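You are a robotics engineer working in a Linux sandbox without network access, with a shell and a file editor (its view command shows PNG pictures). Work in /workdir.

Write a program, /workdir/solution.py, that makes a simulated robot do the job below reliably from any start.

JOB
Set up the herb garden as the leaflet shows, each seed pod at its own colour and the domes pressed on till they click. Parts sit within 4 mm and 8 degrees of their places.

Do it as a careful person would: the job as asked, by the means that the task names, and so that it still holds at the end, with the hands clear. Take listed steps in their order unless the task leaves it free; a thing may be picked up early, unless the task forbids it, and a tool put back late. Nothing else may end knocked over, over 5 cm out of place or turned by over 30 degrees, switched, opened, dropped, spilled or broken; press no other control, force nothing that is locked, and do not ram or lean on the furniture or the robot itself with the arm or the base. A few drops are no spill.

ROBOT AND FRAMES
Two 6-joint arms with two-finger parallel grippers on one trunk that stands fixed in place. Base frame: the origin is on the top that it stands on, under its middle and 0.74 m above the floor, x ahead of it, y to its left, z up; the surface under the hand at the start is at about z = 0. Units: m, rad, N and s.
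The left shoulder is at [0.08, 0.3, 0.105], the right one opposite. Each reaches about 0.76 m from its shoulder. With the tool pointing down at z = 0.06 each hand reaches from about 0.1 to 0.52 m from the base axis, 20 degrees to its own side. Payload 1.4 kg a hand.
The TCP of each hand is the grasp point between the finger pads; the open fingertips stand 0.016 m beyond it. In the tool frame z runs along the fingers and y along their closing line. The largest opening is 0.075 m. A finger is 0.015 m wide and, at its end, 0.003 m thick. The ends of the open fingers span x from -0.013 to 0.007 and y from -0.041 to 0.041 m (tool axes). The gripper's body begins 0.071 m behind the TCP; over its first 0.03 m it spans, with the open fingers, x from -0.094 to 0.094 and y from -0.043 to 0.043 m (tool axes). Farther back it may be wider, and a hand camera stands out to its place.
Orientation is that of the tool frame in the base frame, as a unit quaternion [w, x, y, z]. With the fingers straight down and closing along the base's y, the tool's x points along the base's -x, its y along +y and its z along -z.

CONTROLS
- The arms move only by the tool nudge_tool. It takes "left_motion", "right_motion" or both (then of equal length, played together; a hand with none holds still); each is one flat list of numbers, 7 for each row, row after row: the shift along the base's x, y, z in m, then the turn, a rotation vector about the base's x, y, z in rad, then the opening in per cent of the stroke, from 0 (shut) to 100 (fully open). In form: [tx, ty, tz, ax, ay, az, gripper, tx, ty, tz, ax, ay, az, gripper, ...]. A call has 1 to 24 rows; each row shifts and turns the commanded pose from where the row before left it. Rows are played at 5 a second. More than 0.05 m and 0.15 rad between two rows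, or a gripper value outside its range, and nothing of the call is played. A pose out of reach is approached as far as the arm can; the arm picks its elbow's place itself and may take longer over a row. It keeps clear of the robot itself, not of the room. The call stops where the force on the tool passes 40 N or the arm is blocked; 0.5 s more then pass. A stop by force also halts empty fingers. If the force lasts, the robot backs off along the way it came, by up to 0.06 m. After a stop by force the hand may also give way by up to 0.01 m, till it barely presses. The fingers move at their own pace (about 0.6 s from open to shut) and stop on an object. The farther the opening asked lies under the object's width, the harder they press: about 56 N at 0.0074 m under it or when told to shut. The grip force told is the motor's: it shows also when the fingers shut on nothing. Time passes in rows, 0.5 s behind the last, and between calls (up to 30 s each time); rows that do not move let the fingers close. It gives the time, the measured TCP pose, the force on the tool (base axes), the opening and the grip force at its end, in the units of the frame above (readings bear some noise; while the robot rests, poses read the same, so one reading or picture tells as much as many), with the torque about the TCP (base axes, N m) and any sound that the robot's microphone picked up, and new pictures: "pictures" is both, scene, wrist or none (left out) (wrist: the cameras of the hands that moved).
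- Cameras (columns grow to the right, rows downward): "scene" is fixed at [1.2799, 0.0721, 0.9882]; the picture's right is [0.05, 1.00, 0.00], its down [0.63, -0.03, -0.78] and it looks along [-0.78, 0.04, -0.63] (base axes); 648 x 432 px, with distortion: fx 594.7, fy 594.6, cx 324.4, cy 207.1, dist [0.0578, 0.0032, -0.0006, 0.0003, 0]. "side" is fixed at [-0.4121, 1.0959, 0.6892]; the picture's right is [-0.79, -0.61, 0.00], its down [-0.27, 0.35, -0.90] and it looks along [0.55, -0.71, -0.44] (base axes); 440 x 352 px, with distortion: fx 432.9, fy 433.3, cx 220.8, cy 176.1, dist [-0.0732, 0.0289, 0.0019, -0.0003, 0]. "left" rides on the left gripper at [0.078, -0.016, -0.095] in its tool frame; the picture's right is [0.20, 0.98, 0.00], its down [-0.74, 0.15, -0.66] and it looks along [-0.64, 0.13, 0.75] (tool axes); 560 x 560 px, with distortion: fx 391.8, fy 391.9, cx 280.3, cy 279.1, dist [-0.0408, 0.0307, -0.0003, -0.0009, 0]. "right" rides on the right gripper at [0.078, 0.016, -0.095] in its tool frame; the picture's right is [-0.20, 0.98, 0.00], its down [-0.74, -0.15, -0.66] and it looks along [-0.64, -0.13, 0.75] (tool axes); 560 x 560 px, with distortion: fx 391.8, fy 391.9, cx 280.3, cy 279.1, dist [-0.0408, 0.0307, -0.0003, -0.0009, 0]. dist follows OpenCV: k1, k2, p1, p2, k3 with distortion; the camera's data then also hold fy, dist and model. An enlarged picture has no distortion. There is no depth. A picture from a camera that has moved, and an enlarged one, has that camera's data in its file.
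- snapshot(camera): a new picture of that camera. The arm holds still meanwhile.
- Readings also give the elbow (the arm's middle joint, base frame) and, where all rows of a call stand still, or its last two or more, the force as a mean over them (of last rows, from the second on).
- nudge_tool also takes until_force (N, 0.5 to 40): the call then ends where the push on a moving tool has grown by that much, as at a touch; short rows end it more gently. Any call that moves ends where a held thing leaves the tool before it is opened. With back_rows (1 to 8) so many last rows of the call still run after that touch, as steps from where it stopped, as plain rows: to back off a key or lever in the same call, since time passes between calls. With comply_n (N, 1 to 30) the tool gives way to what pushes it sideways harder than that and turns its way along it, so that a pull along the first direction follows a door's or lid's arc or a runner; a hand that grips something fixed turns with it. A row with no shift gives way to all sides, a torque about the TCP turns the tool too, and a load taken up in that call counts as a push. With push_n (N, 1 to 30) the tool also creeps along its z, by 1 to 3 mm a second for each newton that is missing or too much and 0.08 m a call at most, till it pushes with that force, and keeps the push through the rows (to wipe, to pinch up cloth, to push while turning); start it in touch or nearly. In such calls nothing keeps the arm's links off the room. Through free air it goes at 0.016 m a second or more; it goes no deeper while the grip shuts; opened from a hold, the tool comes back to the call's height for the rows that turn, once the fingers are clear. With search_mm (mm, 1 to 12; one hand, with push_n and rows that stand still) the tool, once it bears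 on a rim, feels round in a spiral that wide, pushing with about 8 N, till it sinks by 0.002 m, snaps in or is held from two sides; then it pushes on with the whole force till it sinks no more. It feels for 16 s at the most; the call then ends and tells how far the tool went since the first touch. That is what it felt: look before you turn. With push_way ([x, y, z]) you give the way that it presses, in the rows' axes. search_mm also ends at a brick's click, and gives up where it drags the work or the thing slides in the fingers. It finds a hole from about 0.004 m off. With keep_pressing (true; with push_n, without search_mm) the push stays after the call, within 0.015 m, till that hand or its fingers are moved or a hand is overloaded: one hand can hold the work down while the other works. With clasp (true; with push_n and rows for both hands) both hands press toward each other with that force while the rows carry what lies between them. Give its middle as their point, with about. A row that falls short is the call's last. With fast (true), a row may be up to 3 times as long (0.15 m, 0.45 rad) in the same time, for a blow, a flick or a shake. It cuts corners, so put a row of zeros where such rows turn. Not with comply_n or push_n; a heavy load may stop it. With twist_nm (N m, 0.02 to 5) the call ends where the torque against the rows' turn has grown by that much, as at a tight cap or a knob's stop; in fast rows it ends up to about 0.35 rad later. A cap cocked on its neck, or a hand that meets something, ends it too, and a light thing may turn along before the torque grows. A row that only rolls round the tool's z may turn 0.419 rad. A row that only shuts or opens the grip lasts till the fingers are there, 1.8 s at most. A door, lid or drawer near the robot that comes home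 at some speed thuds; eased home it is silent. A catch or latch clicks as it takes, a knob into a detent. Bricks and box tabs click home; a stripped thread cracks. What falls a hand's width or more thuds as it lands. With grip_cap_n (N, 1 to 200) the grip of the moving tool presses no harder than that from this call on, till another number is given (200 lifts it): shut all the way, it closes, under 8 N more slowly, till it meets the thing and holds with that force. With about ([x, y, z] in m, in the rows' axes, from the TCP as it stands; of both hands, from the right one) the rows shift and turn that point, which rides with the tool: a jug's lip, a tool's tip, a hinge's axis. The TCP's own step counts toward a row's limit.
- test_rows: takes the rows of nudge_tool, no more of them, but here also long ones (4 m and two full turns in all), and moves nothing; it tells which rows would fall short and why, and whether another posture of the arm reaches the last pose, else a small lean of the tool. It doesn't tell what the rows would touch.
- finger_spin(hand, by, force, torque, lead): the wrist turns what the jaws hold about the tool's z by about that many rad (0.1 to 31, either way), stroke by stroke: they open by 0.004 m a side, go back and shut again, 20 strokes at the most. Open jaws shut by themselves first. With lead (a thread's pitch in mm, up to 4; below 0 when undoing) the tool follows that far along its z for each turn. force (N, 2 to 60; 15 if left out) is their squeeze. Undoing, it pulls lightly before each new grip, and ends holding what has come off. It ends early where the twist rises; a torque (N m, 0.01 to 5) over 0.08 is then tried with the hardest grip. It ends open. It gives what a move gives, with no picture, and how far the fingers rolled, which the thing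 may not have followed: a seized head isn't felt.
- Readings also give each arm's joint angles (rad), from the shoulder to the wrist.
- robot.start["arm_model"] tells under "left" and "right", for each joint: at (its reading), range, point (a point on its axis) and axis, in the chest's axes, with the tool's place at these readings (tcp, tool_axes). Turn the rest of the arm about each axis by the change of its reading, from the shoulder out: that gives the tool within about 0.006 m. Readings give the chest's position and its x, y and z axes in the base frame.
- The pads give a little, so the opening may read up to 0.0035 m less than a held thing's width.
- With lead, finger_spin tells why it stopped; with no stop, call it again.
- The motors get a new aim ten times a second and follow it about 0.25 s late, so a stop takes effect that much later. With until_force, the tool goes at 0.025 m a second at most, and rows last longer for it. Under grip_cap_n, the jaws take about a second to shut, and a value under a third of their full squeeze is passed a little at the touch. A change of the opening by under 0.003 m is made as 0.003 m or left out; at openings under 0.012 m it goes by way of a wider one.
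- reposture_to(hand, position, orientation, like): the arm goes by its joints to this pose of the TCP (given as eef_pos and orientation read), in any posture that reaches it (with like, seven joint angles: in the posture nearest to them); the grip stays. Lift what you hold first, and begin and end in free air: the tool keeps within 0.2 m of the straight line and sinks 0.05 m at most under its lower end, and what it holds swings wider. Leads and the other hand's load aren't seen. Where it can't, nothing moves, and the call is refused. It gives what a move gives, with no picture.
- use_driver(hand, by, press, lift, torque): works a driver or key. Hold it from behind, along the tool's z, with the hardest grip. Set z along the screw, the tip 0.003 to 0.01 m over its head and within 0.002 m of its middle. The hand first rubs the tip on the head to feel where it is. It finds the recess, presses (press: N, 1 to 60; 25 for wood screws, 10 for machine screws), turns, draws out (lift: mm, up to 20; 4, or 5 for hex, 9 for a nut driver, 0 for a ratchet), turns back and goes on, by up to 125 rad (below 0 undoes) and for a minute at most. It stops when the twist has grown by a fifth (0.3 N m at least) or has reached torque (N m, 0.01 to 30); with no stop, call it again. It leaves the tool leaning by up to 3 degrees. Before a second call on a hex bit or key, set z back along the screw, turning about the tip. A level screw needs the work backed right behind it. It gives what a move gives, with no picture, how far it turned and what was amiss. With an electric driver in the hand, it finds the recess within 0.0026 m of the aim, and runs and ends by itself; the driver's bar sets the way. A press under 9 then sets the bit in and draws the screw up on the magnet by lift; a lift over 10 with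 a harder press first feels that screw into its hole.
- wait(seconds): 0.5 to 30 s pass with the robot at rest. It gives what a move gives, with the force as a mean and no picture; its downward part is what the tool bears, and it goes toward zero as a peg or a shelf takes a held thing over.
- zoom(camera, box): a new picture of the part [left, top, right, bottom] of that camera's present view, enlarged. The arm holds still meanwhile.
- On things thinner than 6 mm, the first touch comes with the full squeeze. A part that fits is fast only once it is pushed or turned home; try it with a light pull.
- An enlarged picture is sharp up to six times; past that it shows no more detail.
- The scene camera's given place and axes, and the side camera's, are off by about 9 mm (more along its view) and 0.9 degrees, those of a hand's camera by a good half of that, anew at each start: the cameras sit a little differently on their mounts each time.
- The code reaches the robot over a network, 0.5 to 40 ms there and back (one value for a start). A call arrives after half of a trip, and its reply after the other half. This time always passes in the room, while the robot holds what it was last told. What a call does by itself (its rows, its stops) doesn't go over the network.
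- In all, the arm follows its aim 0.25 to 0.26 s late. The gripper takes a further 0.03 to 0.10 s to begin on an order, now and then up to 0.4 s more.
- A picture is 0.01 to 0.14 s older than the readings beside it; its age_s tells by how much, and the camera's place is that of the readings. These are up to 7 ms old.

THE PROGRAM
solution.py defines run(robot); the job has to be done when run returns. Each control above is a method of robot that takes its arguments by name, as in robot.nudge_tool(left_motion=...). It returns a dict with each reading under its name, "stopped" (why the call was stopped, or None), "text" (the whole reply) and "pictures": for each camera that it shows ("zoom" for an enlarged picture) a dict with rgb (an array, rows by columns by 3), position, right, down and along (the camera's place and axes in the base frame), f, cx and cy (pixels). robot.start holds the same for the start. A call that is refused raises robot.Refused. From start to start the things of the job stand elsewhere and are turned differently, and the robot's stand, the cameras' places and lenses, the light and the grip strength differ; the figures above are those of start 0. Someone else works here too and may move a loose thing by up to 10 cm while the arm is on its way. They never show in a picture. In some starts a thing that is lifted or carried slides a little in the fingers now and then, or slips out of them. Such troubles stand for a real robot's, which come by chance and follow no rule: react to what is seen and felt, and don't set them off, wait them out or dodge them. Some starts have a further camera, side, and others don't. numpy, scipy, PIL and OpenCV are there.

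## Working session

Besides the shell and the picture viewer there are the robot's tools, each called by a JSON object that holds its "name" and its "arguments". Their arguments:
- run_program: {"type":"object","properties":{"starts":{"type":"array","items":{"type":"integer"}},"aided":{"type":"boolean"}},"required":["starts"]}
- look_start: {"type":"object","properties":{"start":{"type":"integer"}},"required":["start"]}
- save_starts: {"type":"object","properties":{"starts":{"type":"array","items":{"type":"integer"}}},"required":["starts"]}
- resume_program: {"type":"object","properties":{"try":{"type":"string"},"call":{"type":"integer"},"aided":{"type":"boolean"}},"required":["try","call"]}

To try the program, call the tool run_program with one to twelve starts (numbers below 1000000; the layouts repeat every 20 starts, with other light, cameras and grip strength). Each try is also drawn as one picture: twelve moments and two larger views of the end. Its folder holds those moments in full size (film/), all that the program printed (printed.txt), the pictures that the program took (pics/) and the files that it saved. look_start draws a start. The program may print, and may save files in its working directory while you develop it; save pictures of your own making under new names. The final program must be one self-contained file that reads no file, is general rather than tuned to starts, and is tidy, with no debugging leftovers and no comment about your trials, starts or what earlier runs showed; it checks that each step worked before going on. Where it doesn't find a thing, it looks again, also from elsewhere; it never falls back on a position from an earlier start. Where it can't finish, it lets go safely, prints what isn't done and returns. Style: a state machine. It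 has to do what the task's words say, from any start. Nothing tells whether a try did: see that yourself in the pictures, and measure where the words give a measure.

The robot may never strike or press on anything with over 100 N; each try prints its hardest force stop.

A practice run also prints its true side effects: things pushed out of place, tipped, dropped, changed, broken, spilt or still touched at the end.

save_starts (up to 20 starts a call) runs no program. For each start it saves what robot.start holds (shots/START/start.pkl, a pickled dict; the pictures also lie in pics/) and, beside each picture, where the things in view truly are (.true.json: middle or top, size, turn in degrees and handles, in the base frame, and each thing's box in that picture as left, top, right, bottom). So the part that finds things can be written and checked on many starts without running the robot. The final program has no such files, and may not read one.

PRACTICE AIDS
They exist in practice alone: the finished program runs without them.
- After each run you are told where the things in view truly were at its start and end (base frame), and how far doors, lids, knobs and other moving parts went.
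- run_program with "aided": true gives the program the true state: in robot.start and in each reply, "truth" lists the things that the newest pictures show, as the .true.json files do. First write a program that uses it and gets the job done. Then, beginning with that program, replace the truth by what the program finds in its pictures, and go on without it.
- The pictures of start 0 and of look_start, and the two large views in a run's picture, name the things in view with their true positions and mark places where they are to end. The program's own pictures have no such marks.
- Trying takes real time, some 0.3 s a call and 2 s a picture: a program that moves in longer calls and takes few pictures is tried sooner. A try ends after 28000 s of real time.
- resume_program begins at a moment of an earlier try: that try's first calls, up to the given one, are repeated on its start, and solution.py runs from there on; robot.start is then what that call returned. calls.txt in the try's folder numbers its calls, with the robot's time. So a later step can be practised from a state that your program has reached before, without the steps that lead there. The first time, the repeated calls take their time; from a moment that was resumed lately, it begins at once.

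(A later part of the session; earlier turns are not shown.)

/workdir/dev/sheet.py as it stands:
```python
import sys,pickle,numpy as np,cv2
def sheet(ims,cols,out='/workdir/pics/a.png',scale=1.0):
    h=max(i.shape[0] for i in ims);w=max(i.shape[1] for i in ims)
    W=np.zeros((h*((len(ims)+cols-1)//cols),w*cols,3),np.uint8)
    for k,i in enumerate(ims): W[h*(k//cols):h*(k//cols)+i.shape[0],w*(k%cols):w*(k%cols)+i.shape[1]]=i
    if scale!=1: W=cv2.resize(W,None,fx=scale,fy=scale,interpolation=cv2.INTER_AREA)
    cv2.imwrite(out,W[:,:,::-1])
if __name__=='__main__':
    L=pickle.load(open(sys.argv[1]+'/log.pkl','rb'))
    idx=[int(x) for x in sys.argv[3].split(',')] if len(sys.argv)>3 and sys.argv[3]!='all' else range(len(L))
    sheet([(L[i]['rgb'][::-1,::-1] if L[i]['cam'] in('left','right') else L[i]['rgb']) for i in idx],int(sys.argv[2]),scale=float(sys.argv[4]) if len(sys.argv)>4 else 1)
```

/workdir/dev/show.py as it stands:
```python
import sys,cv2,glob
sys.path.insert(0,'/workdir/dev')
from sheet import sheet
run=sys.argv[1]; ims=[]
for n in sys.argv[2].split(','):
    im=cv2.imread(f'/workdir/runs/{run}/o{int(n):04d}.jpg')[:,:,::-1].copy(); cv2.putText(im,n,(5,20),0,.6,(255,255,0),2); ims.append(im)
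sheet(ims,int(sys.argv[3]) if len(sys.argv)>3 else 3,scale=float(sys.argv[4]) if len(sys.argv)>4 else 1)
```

```bash
cd /workdir; ls runs | tail -3; wc runs/019_start3/log.txt; head -c 9000 runs/019_start3/log.txt
```

```text
017_start1
018_start3
019_start3
  432  4543 22735 runs/019_start3/log.txt
SURVEY n=0 t=0 tank
green pod [ 310 -170 3 1] | purple pod [313 -46 4 -2] | yellow pod [ 308 -232 3 -1] | pink pod [ 311 -108 4 -1] | gauge [ 466 -157 1 -1] | pump [468 -67 13 -1] | pot [389 -47 3 0] | pot [ 385 -234 2 0] | pot [ 388 -109 3 0] | pot [ 386 -172 2 0] | tank [324 151 0 -3] | deck [328 367 18 90] | lamp [329 452 19 -91] | dome [237 -43 19 0] | dome [ 235 -167 17 0] | dome [ 236 -105 17 0] | post [ 465 -238 2 -4]
CHOOSE n=29 t=59
CHOOSE n=29 t=59
plan left cost 3.5 tilt 30 az -16>-18 (0, 0, 36) from [468. -67. 13.]
REACH n=29 t=59 pump
@34 !pump:14/9c11 hand [ 0. -0.7 35.7 -0. -0.5 0.2]
RECOVER n=34 t=100 pump !! Unseen ['pump']
FIND n=36 t=104 pump
@41 green:65/7 pink:88/10 gauge:64/9 pot:69/8 pot:59/9 pot:66/8 pot:60/8
adopt pump scan [446. -99. 10. 0. 0. -4.]
CHOOSE n=41 t=118
plan left cost 4.5 tilt 35 az -19>-18 (0, 0, 36) from [446. -99. 10.]
REACH n=41 t=118 pump
@47 pump:85/8 hand [-3.8 -1.9 36.7 0.3 -0.6 -0.7]
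@48 pump:85/8 hand [-3.8 -2. 36.7 0.3 -0.7 -0.8]
settle [1.4]
@50 pump:86/8 hand [-1.9 2.9 40.5 -0.4 -0.3 -0.3]
@52 pump:83/6 hand [-1. -2.4 0.2 0.3 -0.3 -0.1]
settle [1.7 1. ]
@55 pump:84/7 hand [ 0.6 -0.1 0.8 0.2 0.1 0. ]
GRASP n=55 t=145 pump
#56 grip_c=20 F [-2 1 1] w 11.0 g 25 z 67.0
@57 pump:81/4 hand [ 0.5 0. 0. 0.1 -0.1 0.2]
@60 pump:85/7 hand [ 0.7 -0. -0.2 0.1 -0.4 0.3]
CARRY n=60 t=150 pump
ALIGN n=64 t=160 pump
@65 pump:80/8 tank:89/3 hand [ 0.3 -0. 0.1 0.2 0.1 0.4] seat [-2. -1.5 90.2 -0.7 -0.1 0.1]
settle [0.4 0.4]
@68 pump:86/8 tank:85/3 hand [0.2 0. 0.2 0.3 0.3 0.4] seat [-0.6 0.3 83.3 0.2 0.6 0.1]
@70 pump:77/6 tank:77/2 hand [-0.1 0.3 0.3 0.3 0.5 0.2] seat [-3.6 0.7 13.6 0.1 0.5 0. ]
settle [0.7 1.3 0.3]
@74 pump:76/6 tank:84/2 hand [-0.2 0.3 0.4 0.3 0.6 0.1] seat [-0.2 0. 13.1 -0.2 0.1 0.1]
INSERT n=74 t=172 pump
#75 until_=12 F [1 2 5] w 11.0 g 24 z 53.2
#76 push_n=8 F [-2 2 11] w 11.0 g 25 z 53.0
@77 tank:88/2 hand [-0.2 0.3 0.4 0.3 0.6 0.1] seat [-1.3 0.6 2.5 0.2 0.1 -0.4]
RECOVER n=77 t=177 pump !! Unseen ['pump']
RELEASE n=77 t=177 pump
CHECK n=81 t=182 pump
@82 pump:79/8 tank:68/4 hand [ 5.8 -0.1 44. 0.1 -0.4 -0.4] seat [-4.5 1.4 3.4 0.5 0.1 -0. ]
@86 pump:71/10 hand [ -2.4 1.3 97.4 16.4 -24.8 59.7] seat [-3.7 -0.3 3.2 -0.4 1.1 0. ]
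PRESS n=86 t=190 pump
#89 grip_c=10 F [1 0 0] w 0.0 g 10 z 105.1
@90 pump:65/10 tank:77/4 hand [ 0.5 7. 46.1 27.1 -24.5 105.3] seat [-3.3 -0.3 2.6 -0.7 1.1 0.1]
settle [0.7 0.5]
@93 pump:74/9 tank:67/4 hand [ 2.7 7.1 27.1 28.5 -26.1 105.5] seat [-2.9 -0.2 2.4 -0.7 0.9 0.1]
#94 until_=12 F [0 0 3] w 0.0 g 11 z 79.1
#95 push_n=12 F [ 3 2 13] w 0.0 g 11 z 74.6
CHECK n=97 t=209 pump
@98 pump:82/10 tank:72/4 hand [ -0.4 5. 42.5 27.6 -27.4 105.8] seat [-1.8 -0.5 1.7 -0.1 0.3 0.3]
CHOOSE n=98 t=209
plan left cost 2.8 tilt 5 az -0>-93 (23, 0, 9.5) from [329. 368. 17.]
REACH n=98 t=209 deck
@102 deck:81/7 hand [ 0.7 2.2 39.2 0.3 0.1 0.1]
@103 deck:82/7 hand [ 0.8 2.2 39.2 0.3 0.1 0.1]
@105 deck:79/5 hand [ 0.6 0.3 0.8 0.3 0.2 -0. ]
GRASP n=105 t=220 deck
#106 grip_c=40 F [ 0 -2 2] w 9.7 g 37 z 41.1
@107 deck:80/5 hand [ 0.7 0.1 -1.3 0.4 -0. -0.1]
@109 deck:79/5 hand [ 0.7 0. -1.5 0.3 -0. -0. ]
CARRY n=109 t=224 deck
ALIGN n=112 t=233 deck
@113 tank:86/2 deck:78/5 hand [ 0.6 0.1 -1.5 0.3 0. 0.1] seat [ 0.7 1.3 48. -0.1 -0. -0. ]
@115 tank:87/4 deck:73/5 hand [ 0.6 -0. -1.5 0.3 -0. 0.1] seat [-0.8 0.3 13.7 -0.2 0.1 0.1]
INSERT n=115 t=235 deck
#116 until_=12 F [0 1 0] w 9.7 g 38 z 94.3
#117 push_n=8 F [ 5 -3 11] w 9.9 g 37 z 91.2
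@118 tank:90/4 deck:74/5 hand [ 0.6 -0. -1.7 1.5 0.1 0.2] seat [ 0. -0.3 0.6 -0.1 0.5 0. ]
RELEASE n=118 t=240 deck
CHECK n=121 t=244 deck
@122 tank:87/5 deck:81/7 hand [ 1.7 2. 42. 1.1 -0.7 -0.2] seat [-0.7 0.7 0.7 -0.1 0.8 0. ]
CHOOSE n=122 t=244
plan right cost 3.5 tilt 20 az 74>42 (0, 0, 55) from [ 467. -155. 2.]
REACH n=122 t=244 gauge
@129 gauge:67/10 hand [-1.5 0.3 38.3 -0.3 -0. -0.2]
@130 gauge:68/9 hand [-1.5 0.2 38.1 -0.3 -0. -0.2]
@132 gauge:75/10 hand [-0.7 -0.9 -0.5 -0. -0.2 0. ]
GRASP n=132 t=265 gauge
#133 grip_c=10 F [1 0 2] w 24.2 g 12 z 74.7
@134 gauge:69/9 hand [-1.5 -0.1 -2.7 0.8 -0.5 -0.2]
@136 gauge:87/8 hand [-1.1 -0.1 -3. 0.9 -1.4 -0.3]
CARRY n=136 t=269 gauge
ALIGN n=139 t=276 gauge
@140 gauge:79/8 tank:78/4 deck:67/5 hand [-0.9 0.1 -3.3 1. -1.6 -0.3] seat [ 0.4 8.6 70.2 0.8 -0.4 0.2]
settle [2.3 1. ]
@143 gauge:82/8 tank:73/4 deck:65/6 hand [-0.8 0.1 -3.4 1. -1.7 -0.3] seat [ 0.9 -0.4 66.5 -0.4 -0.2 -0.2]
@145 gauge:85/9 tank:70/4 deck:65/6 hand [-0.8 0. -3.4 0.9 -1.7 -0.3] seat [-0.5 -0.1 55.5 0. -0.2 0.3]
INSERT n=145 t=281 gauge
#146 until_=12 F [5 7 2] w 24.2 g 12 z 99.9
#147 push_n=6 F [3 4 7] w 24.2 g 12 z 96.2
@148 gauge:81/5 tank:69/2 deck:60/4 hand [-0.9 0. -3.4 0.9 -1.4 -0.3] seat [-0.1 1.5 -0.3 1.5 -0.1 0.2]
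RELEASE n=148 t=288 gauge
CHECK n=151 t=292 gauge
@152 gauge:89/6 tank:72/4 deck:62/6 hand [ 1. -1.9 43.3 0.9 -0.8 -0.5] seat [-1.3 -1.5 1.3 -0.2 0.5 0.2]
CHOOSE n=152 t=292
plan left cost 2.9 tilt 15 az -44>-48 (0, 0, 48.5) from [392. -44. 4.]
REACH n=152 t=292 pot
@157 pot:61/9 hand [ 1.9 -2.8 36.6 0. -0.4 0.5]
@158 pot:62/9 hand [ 1.9 -2.8 36.6 0.1 -0.4 0.5]
settle [1.5]
@160 pot:62/9 hand [-1.2 0.2 39. -0.4 -0.2 0. ]
@162 pot:66/9 hand [ 0.1 1. 0.2 -0.2 -0.4 -0.1]
GRASP n=162 t=314 pot
#163 grip_c=7 F [-3 2 0] w 40.0 g 10 z 68.8
@164 pot:64/7 hand [-2.5 -0.1 -2.1 -0.2 -0.2 -0.1]
@166 pot:74/7 hand [-2.5 -0.2 -2.2 -0.3 -0.3 -0.1]
CARRY n=166 t=318 pot
ALIGN n=169 t=326 pot
@170 pot:72/7 tank:72/7 deck:62/8 hand [-2.4 -0.1 -2.3 -0.2 -0.2 -0.1] seat [ 0.2 -2.7 61.4 -0.1 0.2 -0.2]
settle [0.6]
@172 pot:73/7 tank:72/7 deck:63/7 hand [-2.4 -0.1 -2.3 -0.2 -0.2 -0.1] seat [-0.5 0.2 60.6 0. -0. 0.2]
@174 pot:69/7 tank:74/7 deck:67/7 hand [-2.3 -0.1 -2.4 -0.2 -0.2 -0.1] seat [ 0.1 -0.6 48.2 -0. 0.1 -0.4]
INSERT n=174 t=330 pot
#175 until_=12 F [2 0 7] w 40.0 g 10 z 90.6
#176 push_n=4 F [3 0 8] w 40.0 g 10 z 90.5
@177 pot:68/6 tank:72/5 deck:76/4 hand [-2. -0.3 -2.7 -0.3 -0.7 -0.1] seat [-0.7 -0.6 0.5 -0.2 0.5 -0.4]
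RELEASE n=177 t=336 pot
CHECK n=180 t=340 pot
@181 pot:67/7 tank:74/7 deck:73/6 hand [-0.6 4.3 37.9 0.3 -1.3 -0.2] seat [-0.5 -0.1 0.9 -1.2 0.7 -0.5]
CHOOSE n=181 t=340
plan left cost 3.0 tilt 25 az -45>-18 (0, 0, 48.5) from [ 390. -104. 4.]
REACH n=181 t=340 pot
@184 pot:64/9 hand [-1.9 -0.1 38.1 -0. -0.4 0.5]
@185 pot:64/9 hand [-1.9 -0.1 38. 0. -0.4 0.5]
@187 pot:59/9 hand [ 1.4 1.7 3.1 -0.1 0.4 -0.1]
settle [1.1]
@189 pot:62/9 hand [ 0.6 0.4 -0.5 -0.2 0.2 -0.1]
GRASP n=189 t=351 pot
#190 grip_c=7 F [-3 3 0] w 40.7 g 4 z 69.8
@191 pot:62/8 hand [ 1.4 -0. -0.4 0. -0. -0.2]
@193 pot:75/8 hand [ 1.8 -0.1 -0.8 0. 0.2 -0.2]
CARRY n=193 t=355 pot
ALIGN n=196 t=363 pot
@197 pot:72/8 tank:83/3 deck:75/6 hand [ 2. -0.2 -1. 0. 0.1 -0.2] seat [-2.9 3.5 59.9 -0.1 0.5 -0.2]
settle [0.3]
@199 pot:70/8 tank:85/3 deck:74/6 hand [ 2. -0.2 -1. 0.1 0.1 -0.2] seat [-0.2 0.2 59.6 0.1 0.3 0.1]
@201 pot:70/8 tank:85/3 deck:71/5 hand [ 2. -0.2 -1.1 -0. 0.1 -0.2] seat [-0.5 0.6 47.4 0. -0. 0. ]
INSERT n=201 t=367 pot
#202 until_=12 F [2 0 4] w 40.7 g 4 z 90.4
#203 push_n=4 F [0 1 8] w 40.7 g 4 z 88.1
@204 pot:69/6 tank:73/4 deck:63/3 hand [ 1.3 0. -2.8 0. -0.3 -0.2] seat [ 0.7 -1.6 -0.8 0. -0.1 0.2]
RELEASE n=204 t=373 pot
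CHECK n=207 t=378 pot
@208 pot:68/7 tank:76/5 deck:74/5 hand [ 3.7 -1. 38.8 -0.1 -1.6 0.1] seat [-1. 0.5 0.2 -0.1 -0.6 0.1]
CHOOSE n=208 t=378
plan right cost 3.1 tilt 25 az 46>57 (0, 0, 48.5) from [ 388. -164. 4.]
REACH n=208 t=378 pot
@212 pot:63/9 hand [ 2.6 0.5 43.9 -0.6 0.8 -0.2]
@213 pot:63/9 hand [ 2.6 0.4 43.9 -0.6 0.8 -0.3]
settle [1.3 0.9]
@216 pot:63/9 hand [-0.3 0. 40.7 -0.1 -0. -0.1]
@218 pot:60/9 hand [-1. -1. -0.9 0.3 -0.1 0.1]
GRASP n=218 t=394 pot
#219 grip_c=7 F [-1 -2 2] w 39.8 g 9 z 70.3
@220 pot:58/8 hand [-2. -0.1 -1.1 0.4 -0.3 0.1]
@222 pot:70/7 hand [-2. -0.1 -1.1 0.6 -0.4 -0. ]
CARRY n=222 t=399 pot
ALIGN n=225 t=408 pot
@226 pot:65/8c21 tank:67/4 deck:68/4 hand [-2. -0. -1.1 0.7 -0.1 -0. ] seat [-2. 0.5 58.1 -0.7 -0. 0.8]
@228 pot:61/8c23 tank:65/4 deck:64/4 hand [-1.9 0. -1.2 0.6 -0.1 -0. ] seat [ 0.4 0.3 48.8 0.5 -0.1 -0.4]
INSERT n=228 t=409 pot
#229 until_=12 F [3 4 2] w 39.8 g 9 z 111.7
#230 push_n=4 F [4 6 6] w 39.8 g 9 z 101.6
@231 pot:73/5c22 tank:61/4 deck:53/4 hand [-2.4 -0.1 -0.8 0.5 0.5 0. ] seat [ 3.2 1.3 -0.8 0.9 -0.5 0.2]
RELEASE n=231 t=416 pot
CHECK n=234 t=420 pot
@235 pot:71/7c25 tank:61/5 deck:69/4 hand [ 5.6 0.4 48.7 1.7 2. -0.4] seat [-0.6 -3.4 0.8 -1.5 -0.1 0.3]
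CHOOSE n=235 t=420
plan right cost 2.7 tilt 20 az 1>57 (0, 0, 48.5) from [ 387. -226. 4.]
REACH n=235 t=420 pot
@238 pot:63/9 hand [-3.9 0. 37.3 -0.1 -0.6 0. ]
@239 pot:65/9 hand [-3.9 0. 37.3 -0.1 -0.6 0. ]
settle [0.7]
@241 pot:62/9 hand [ 0.2 -1.6 39.8 0.1 -0.1 0.2]
@243 pot:63/9 hand [-0.6 1.1 0.7 -0.1 -0. -0.2]
GRASP n=243 t=431 pot
#244 grip_c=7 F [-1 0 2] w 40.9 g 6 z 70.3
@245 pot:64/8 hand [-1.6 -0.4 -0.8 -1.4 -0.1 0.3]
@247 pot:72/8 hand [-1.5 -0.5 -0.9 -1.5 -0. 0.3]
CARRY n=247 t=435 pot
ALIGN n=250 t=444 pot
@251 pot:68/8c27 tank:65/6 deck:64/4 hand [-1.5 -0.3 -1. -1.5 0.1 0
```

View /workdir/runs/019_start3/film.png

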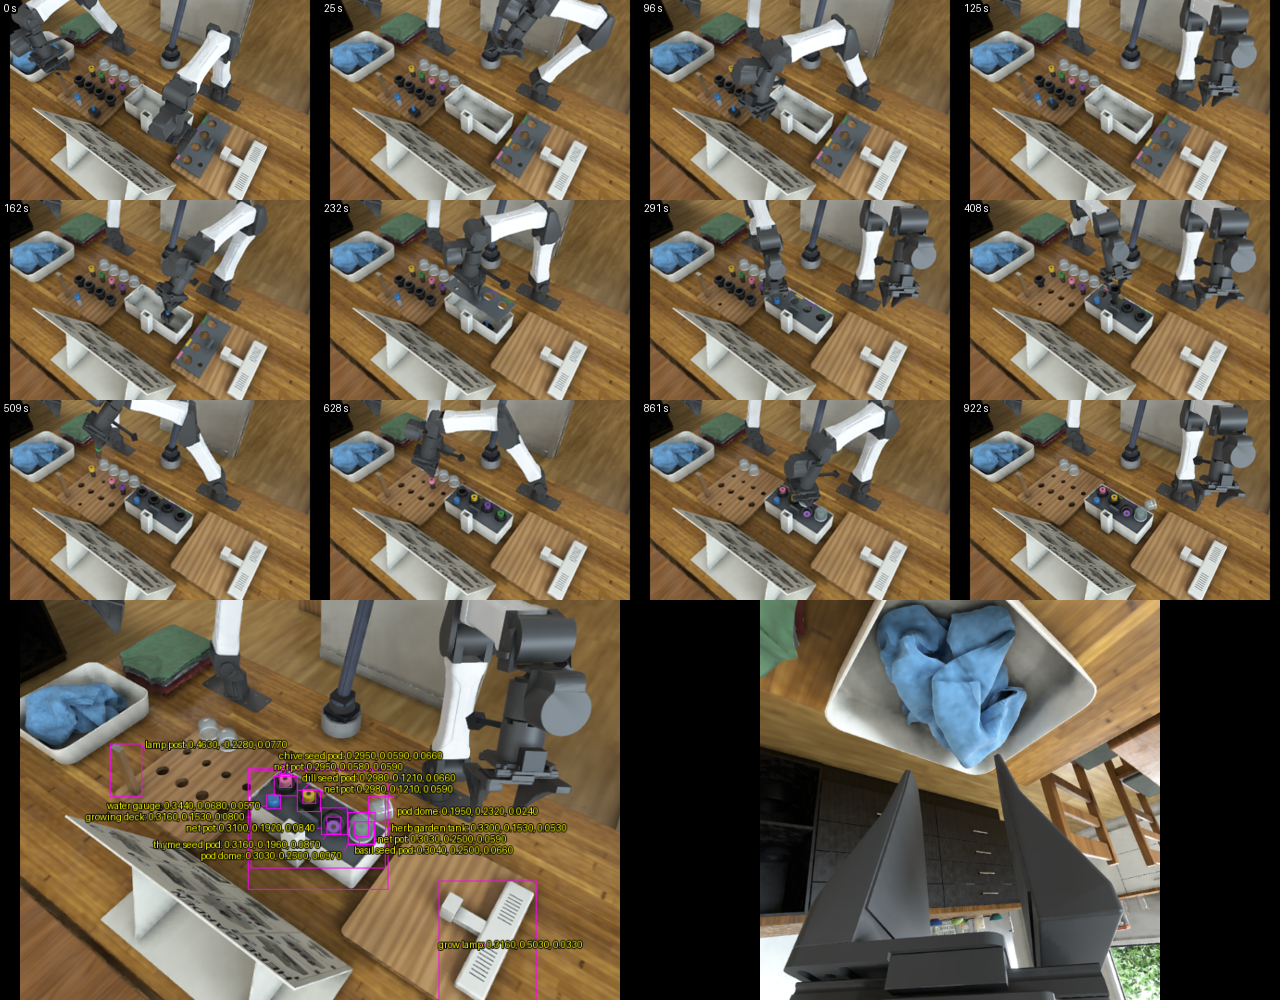

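```bash
cd /workdir; awk '/dome$/{f=1} f' runs/019_start3/log.txt | sed -n '1,200p' | cut -c1-200; grep -n '!!' runs/019_start3/log.txt | cut -c1-200
```

```text
REACH n=389 t=664 dome
@393 dome:87/10 hand [ 0.2 2.6 38.4 -0.2 0.3 -0.2]
@394 dome:87/10 hand [ 0.2 2.6 38.4 -0.1 0.3 -0.2]
@396 dome:85/10 hand [ 0.9 0.8 2.4 0. 0.2 -0.5]
GRASP n=396 t=672 dome
#397 grip_c=7 F [ 1 -2 3] w 47.1 g 8 z 45.8
@398 dome:89/9 hand [-0.1 0.4 1.3 0.6 0.1 -0.6]
@400 dome:87/9 hand [-0.2 0.3 1.2 0.5 0.6 -0.6]
CARRY n=400 t=676 dome
ALIGN n=403 t=684 dome
@404 pot:52/6 tank:83/5 dome:76/9 hand [-0.2 0.2 1. 0.6 0.8 -0.6] seat [-1.1 1.8 41.3 -0.1 0.4 -0.3]
@406 pot:35/6 tank:82/4 dome:86/9 hand [-0.2 0.2 0.9 0.6 1. -0.6] seat [-0.2 -0.5 13.6 0.8 0.5 0.4]
settle [0.3]
@408 pot:41/6 tank:83/4 dome:82/9 hand [-0.2 0.2 0.9 0.7 1. -0.6] seat [-0.3 -0.2 15.4 0.2 0.4 -0.2]
INSERT n=408 t=688 dome
#409 until_=12 F [4 1 2] w 47.1 g 8 z 107.2
#410 push_n=5 F [2 0 8] w 47.1 g 7 z 100.5
@411 pot:51/6 tank:78/3 dome:88/4 hand [ 0.1 0.3 0.9 0.5 1. -0.6] seat [ 1.1 -1.6 -0.3 -1.7 -0.7 -0.2]
RELEASE n=411 t=693 dome
CHECK n=414 t=698 dome
@415 pot:50/6 tank:84/5 dome:79/6 hand [-1.1 1.1 41.4 0.7 1.1 -0.1] seat [ 0.5 -1. 0.5 -1.6 -0.3 -0.2]
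PRESS n=415 t=698 dome
#419 grip_c=10 F [ 2 -2 2] w 0.0 g 10 z 163.4
@420 pot:47/6 tank:86/4 dome:85/7 hand [ 16.8 -0.9 59.7 -1.7 0.1 -12.3] seat [ 0.3 -0.6 0.9 -1.1 -0.3 -0.2]
settle [0.7]
@422 pot:45/6 tank:88/5 dome:83/7 hand [ 13.8 -1. 41.4 -1.8 -0.5 -11.4] seat [ 0.3 -0.5 1.1 -0.7 -0.2 -0.2]
#423 until_=12 F [3 0 3] w 0.0 g 9 z 137.8
#424 push_n=10 F [ 2 0 13] w 0.0 g 10 z 133.4
#425 push_n=16 !! heard: snap F [ 1 0 19] w 0.0 g 10 z 131.9
CHECK n=428 t=720 dome
@429 pot:45/6 tank:88/4 dome:88/7 hand [ 18.3 -0.8 58.8 -1.9 3.1 -12. ] seat [ 0.2 -0. 0.4 -0.4 0. -0.2]
CHOOSE n=429 t=720
plan left cost 2.5 tilt 9 az -59>-47 (0, 0, 9) from [235. -99. 17.]
REACH n=429 t=720 dome
@433 dome:87/10 hand [ 2.5 1.4 41.5 0.3 0.4 -0.4]
@434 dome:87/10 hand [ 2.6 1.3 41.4 0.4 0.4 -0.5]
@436 dome:80/10 hand [-0.2 1.2 -0.8 -0.1 0.2 0.1]
GRASP n=436 t=731 dome
#437 grip_c=7 F [-2 1 1] w 47.6 g 4 z 44.0
@438 dome:89/9 hand [-1.9 0.2 -2.7 0.6 -0.1 -0.1]
@440 dome:90/9 hand [-1.9 0.2 -3. 0.6 0.2 -0.1]
CARRY n=440 t=735 dome
ALIGN n=443 t=743 dome
@444 pot:56/6 tank:75/6 dome:90/9 hand [-1.9 0.1 -3.1 0.7 0.3 -0.1] seat [ 0. 0.1 36.2 0.5 0.8 0. ]
settle [0.4 0.7]
@447 pot:60/6 tank:74/6 dome:88/9 hand [-1.9 0.1 -3.1 0.7 0.3 -0.1] seat [ 0.8 0.1 39.9 -0.1 0.2 0.3]
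@449 pot:48/6 tank:74/5 dome:89/9 hand [-1.9 0.1 -3.2 0.7 0.4 -0.1] seat [-0.1 0.2 18.8 -0.1 0.1 0.2]
INSERT n=449 t=748 dome
#450 until_=12 F [ 3 -1 6] w 47.6 g 5 z 98.5
#451 push_n=5 F [2 0 9] w 47.6 g 5 z 90.2
@452 pot:49/5 tank:72/4 hand [-1.9 0.1 -3.2 0.7 0.4 -0.1] seat [ 0.4 -0.7 -7.6 0.3 0.4 0.1]
RECOVER n=452 t=754 dome !! Unseen ['dome']
CARRY n=452 t=754 dome
ALIGN n=456 t=763 dome
@457 dome:87/10 hand [ -3.4 0.2 -11.5 0.7 1.5 -0.1] seat [-0.2 -2.1 52.8 0.4 0.3 -0.4]
settle [0.2 0.9 0.8]
@461 dome:85/9 hand [ -3.3 0.2 -11.9 0.8 1.8 -0.1] seat [ 0.7 1. 41. 0.2 0. 0.2]
@463 dome:86/10 hand [ -3.3 0.2 -11.9 0.7 1.9 -0.1] seat [-0.4 -0.4 7.3 -0.1 -0.2 0.2]
INSERT n=463 t=770 dome
#464 until_=12 F [0 0 4] w 47.6 g 4 z 38.2
#465 push_n=5 F [ 1 -5 8] w 47.6 g 4 z 38.0
RELEASE n=465 t=775 dome
CHECK n=468 t=779 dome
@469 dome:83/10 hand [-0.4 -0.2 28.9 0.8 1.8 -0.6] seat [-1.5 5.5 2.5 0.9 0.5 -0.2]
CHOOSE n=469 t=779
plan left cost 2.9 tilt 13 az -74>-47 (0, 0, 9) from [234. -93. 20.]
REACH n=469 t=779 dome
@473 dome:88/10 hand [ 0.9 3. 41.5 -0. -0.2 0.2]
@474 dome:88/10 hand [ 0.8 3.1 41.9 0. -0.3 0.2]
settle [0.2]
@476 dome:86/10 hand [ 0.3 -0.5 39.5 -0.3 -0.1 0.1]
@478 dome:85/10 hand [-1.9 -0.4 -0.2 0.2 -0.3 0. ]
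settle [0.6]
@480 dome:87/10 hand [ 0.5 -0.4 1.5 -0.1 0.3 0. ]
GRASP n=480 t=791 dome
#481 grip_c=7 F [ 2 -1 1] w 45.5 g 10 z 45.2
@482 dome:87/9 hand [-1.6 0.2 0.1 0.4 -0.3 -0.1]
@484 dome:84/9 hand [-1.7 0.2 0.2 0.3 -0.4 -0.1]
CARRY n=484 t=796 dome
ALIGN n=487 t=804 dome
@488 pot:60/6 tank:74/5 dome:87/9 hand [-1.7 0.3 0.2 0.4 -0.5 -0.1] seat [-2.1 -0.9 39.9 0.1 0.1 -0.1]
@490 pot:58/5 tank:72/5 dome:81/9 hand [-1.7 0.3 0.3 0.4 -0.7 -0.1] seat [-0.7 1.2 11.3 -2. -1.9 -0. ]
settle [0.7 0.3]
@493 pot:53/6 tank:73/5 dome:87/9 hand [-1.7 0.3 0.3 0.4 -0.6 -0.1] seat [ 0.7 0.6 16.8 0.3 0.3 0.1]
INSERT n=493 t=810 dome
#494 until_=12 F [ 6 -2 5] w 45.5 g 9 z 111.0
#495 push_n=5 F [4 0 8] w 45.5 g 10 z 110.2
@496 pot:51/6 tank:73/5 dome:81/8 hand [-1.8 0.3 0.2 1. -0.6 -0.3] seat [ 0.6 0. 8.9 -1.2 -0.7 0.1]
RELEASE n=496 t=814 dome
CHECK n=499 t=819 dome
@500 pot:50/6 tank:77/7 dome:77/9 hand [ 3.5 6.7 44.1 9.4 -5.4 -2.7] seat [-1. 1.7 7.1 -8.3 6.5 0. ]
@504 dome:81/8 hand [ 6.1 -5.4 73. 17.5 1.7 79.5] seat [-1.2 0.3 6.9 -7.2 6.2 -0. ]
CHOOSE n=504 t=827
plan left cost 3.9 tilt 17 az -45>-32 (0, 0, 9) from [303. 190. 85.]
REACH n=504 t=827 dome
@508 pot:46/6 tank:78/7 dome:84/8 hand [ 0.5 1.6 45.4 1.9 0.5 -0.2] seat [ -0.6 0.5 5.2 -6.6 8.8 -15.1]
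@509 pot:44/6 tank:77/7 dome:86/8 hand [ 0.6 1.7 45.4 2. 0.5 -0.2] seat [ -0.6 0.5 5.2 -6.6 8.9 -15.1]
settle [1.2]
@511 pot:46/6 tank:78/7 dome:87/8 hand [-0.6 -0.9 38.4 0.2 0.1 -0.2] seat [ -0.6 0.6 5.2 -6.6 9.1 -15.1]
@513 pot:45/6 tank:69/4 dome:79/8 hand [-0.3 0.5 -0.5 -0.1 0.1 -0.4] seat [ -0.5 0.6 5.2 -6.5 9.1 -15.1]
GRASP n=513 t=840 dome
#514 grip_c=7 F [1 1 2] w 46.5 g 4 z 105.5
@515 pot:41/5 tank:69/4 dome:82/7 hand [-1.3 -0.2 -2.3 -1.2 0.6 -0.1] seat [ -0. -0.5 6.5 -5.7 7.9 -14.7]
@517 pot:46/6 tank:73/5 dome:73/8 hand [-1.4 -0.3 -2.8 -1.5 1.1 -0.1] seat [ -0.3 2.9 9.2 -0.3 8.3 -14.3]
CARRY n=517 t=845 dome
#519 !! heard: thud F [-3 3 -4] w 46.5 g 5 z 222.4
ALIGN n=520 t=852 dome
@521 tank:75/7 dome:77/9 !pot:10/6 hand [-2.2 -0.2 -2.3 -1.1 3.7 -0.2] seat [-0.3 1.1 42.7 2. 0.9 0.2]
settle [0.7]
@523 tank:75/6 dome:81/9 !pot:11/6 hand [-2.2 -0.2 -2.3 -1.1 4.1 -0.2] seat [-0.3 0.4 41.3 0.1 0.1 0. ]
@525 tank:73/6 dome:87/9 !pot:16/6 hand [-2.3 -0.2 -2.3 -1. 4.2 -0.2] seat [-0.3 -0.4 17.8 -0. -0.1 -0. ]
INSERT n=525 t=856 dome
#526 until_=12 F [0 0 9] w 46.7 g 7 z 128.6
#527 push_n=5 F [1 0 9] w 46.7 g 6 z 127.7
@528 tank:72/5 dome:62/9 !pot:25/6 hand [-3.6 -0.8 -4.7 -4.7 -0.6 0.6] seat [ 3.2 -8.1 12.5 -5.4 -5.6 0.1]
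#529 push_n=8 search=4 !! the left tool went since the first touch: [0.0018, -0.0008, -0.0023] F [ 3 0 14] w 46.7 g 6 z 125.2
@530 tank:71/5 dome:73/7 !pot:19/6 hand [-3.3 -0.6 -6.5 -3.1 -1.9 0.4] seat [ 4.2 -9.6 11.9 -7.5 -6.8 0.4]
ALIGN n=532 t=882 dome
@533 tank:71/6 dome:85/9 !pot:15/6 hand [-2.5 -0.5 -8. -2.2 -2.9 0.3] seat [-6.8 -0.7 19.5 -4.5 -3.1 0.3]
settle [3.7 1.4]
@536 tank:76/7 dome:85/9 !pot:8/6 hand [-2.4 -0.5 -8.2 -2.1 -2.9 0.3] seat [-1.5 -0.4 40.8 -0.1 0.2 0.1]
@538 tank:75/6 dome:91/9 !pot:22/6 hand [-2.3 -0.5 -8.3 -2.1 -2.9 0.3] seat [-0.8 0.2 18. -0.1 0.2 0.1]
INSERT n=538 t=889 dome
#539 until_=12 !! stopped in row 5 (left hand): the force on the tool changed by as much as was asked; the commanded pose now lies on the row's line, as far along as the tool got F [-2 1 0] w 46.5 g 5
#541 push_n=5 F [ 3 -2 9] w 46.5 g 6 z 129.6
@542 tank:72/6 dome:87/9 !pot:21/6 hand [-1.8 -0.6 -8.8 -2. -4.2 0.3] seat [ 0.7 -4.4 15.2 -3.2 -1.1 0.1]
#543 push_n=8 search=4 !! the left tool went since the first touch: [0.008, 0.004, -0.0002] F [ 1 1 12] w 46.5 g 6 z 128.4
@544 tank:69/6 dome:89/8 !pot:18/6 hand [-1.7 -0.7 -8.9 -2.1 -4.4 0.3] seat [ 9.5 -7.6 15.5 -5.8 -3.3 0. ]
ALIGN n=547 t=910 dome
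#548 until_=8 !! stopped in row 2 (left hand): the force on the tool changed by as much as was asked; the commanded pose now lies on the row's line, as far along as the tool got F [-3 1 -3] w 46.7 g 7
#550 !! heard: thud F [-2 1 -2] w 61.6 g 0 z 130.7
Not done: dome, dome, dome, post, lamp
labels [[160, 0, 0, 0], [0, 180, 0, 0], [4, 0, 194, 0], [0, 4, 0, 163]]
real 1291
8:RECOVER n=34 t=100 pump !! Unseen ['pump']
38:RECOVER n=77 t=177 pump !! Unseen ['pump']
327:#425 push_n=16 !! heard: snap F [ 1 0 19] w 0.0 g 10 z 131.9
350:RECOVER n=452 t=754 dome !! Unseen ['dome']
404:#519 !! heard: thud F [-3 3 -4] w 46.5 g 5 z 222.4
414:#529 push_n=8 search=4 !! the left tool went since the first touch: [0.0018, -0.0008, -0.0023] F [ 3 0 14] w 46.7 g 6 z 125.2
422:#539 until_=12 !! stopped in row 5 (left hand): the force on the tool changed by as much as was asked; the commanded pose now lies on the row's line, as far along as the tool got F [-2 1 0] w 46.5
425:#543 push_n=8 search=4 !! the left tool went since the first touch: [0.008, 0.004, -0.0002] F [ 1 1 12] w 46.5 g 6 z 128.4
428:#548 until_=8 !! stopped in row 2 (left hand): the force on the tool changed by as much as was asked; the commanded pose now lies on the row's line, as far along as the tool got F [-3 1 -3] w 46.7
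429:#550 !! heard: thud F [-2 1 -2] w 61.6 g 0 z 130.7
```

```bash
cd /workdir; python dev/show.py 019_start3 74,77,452,496,500,504 3 0.75
```

```text
(no output)
```

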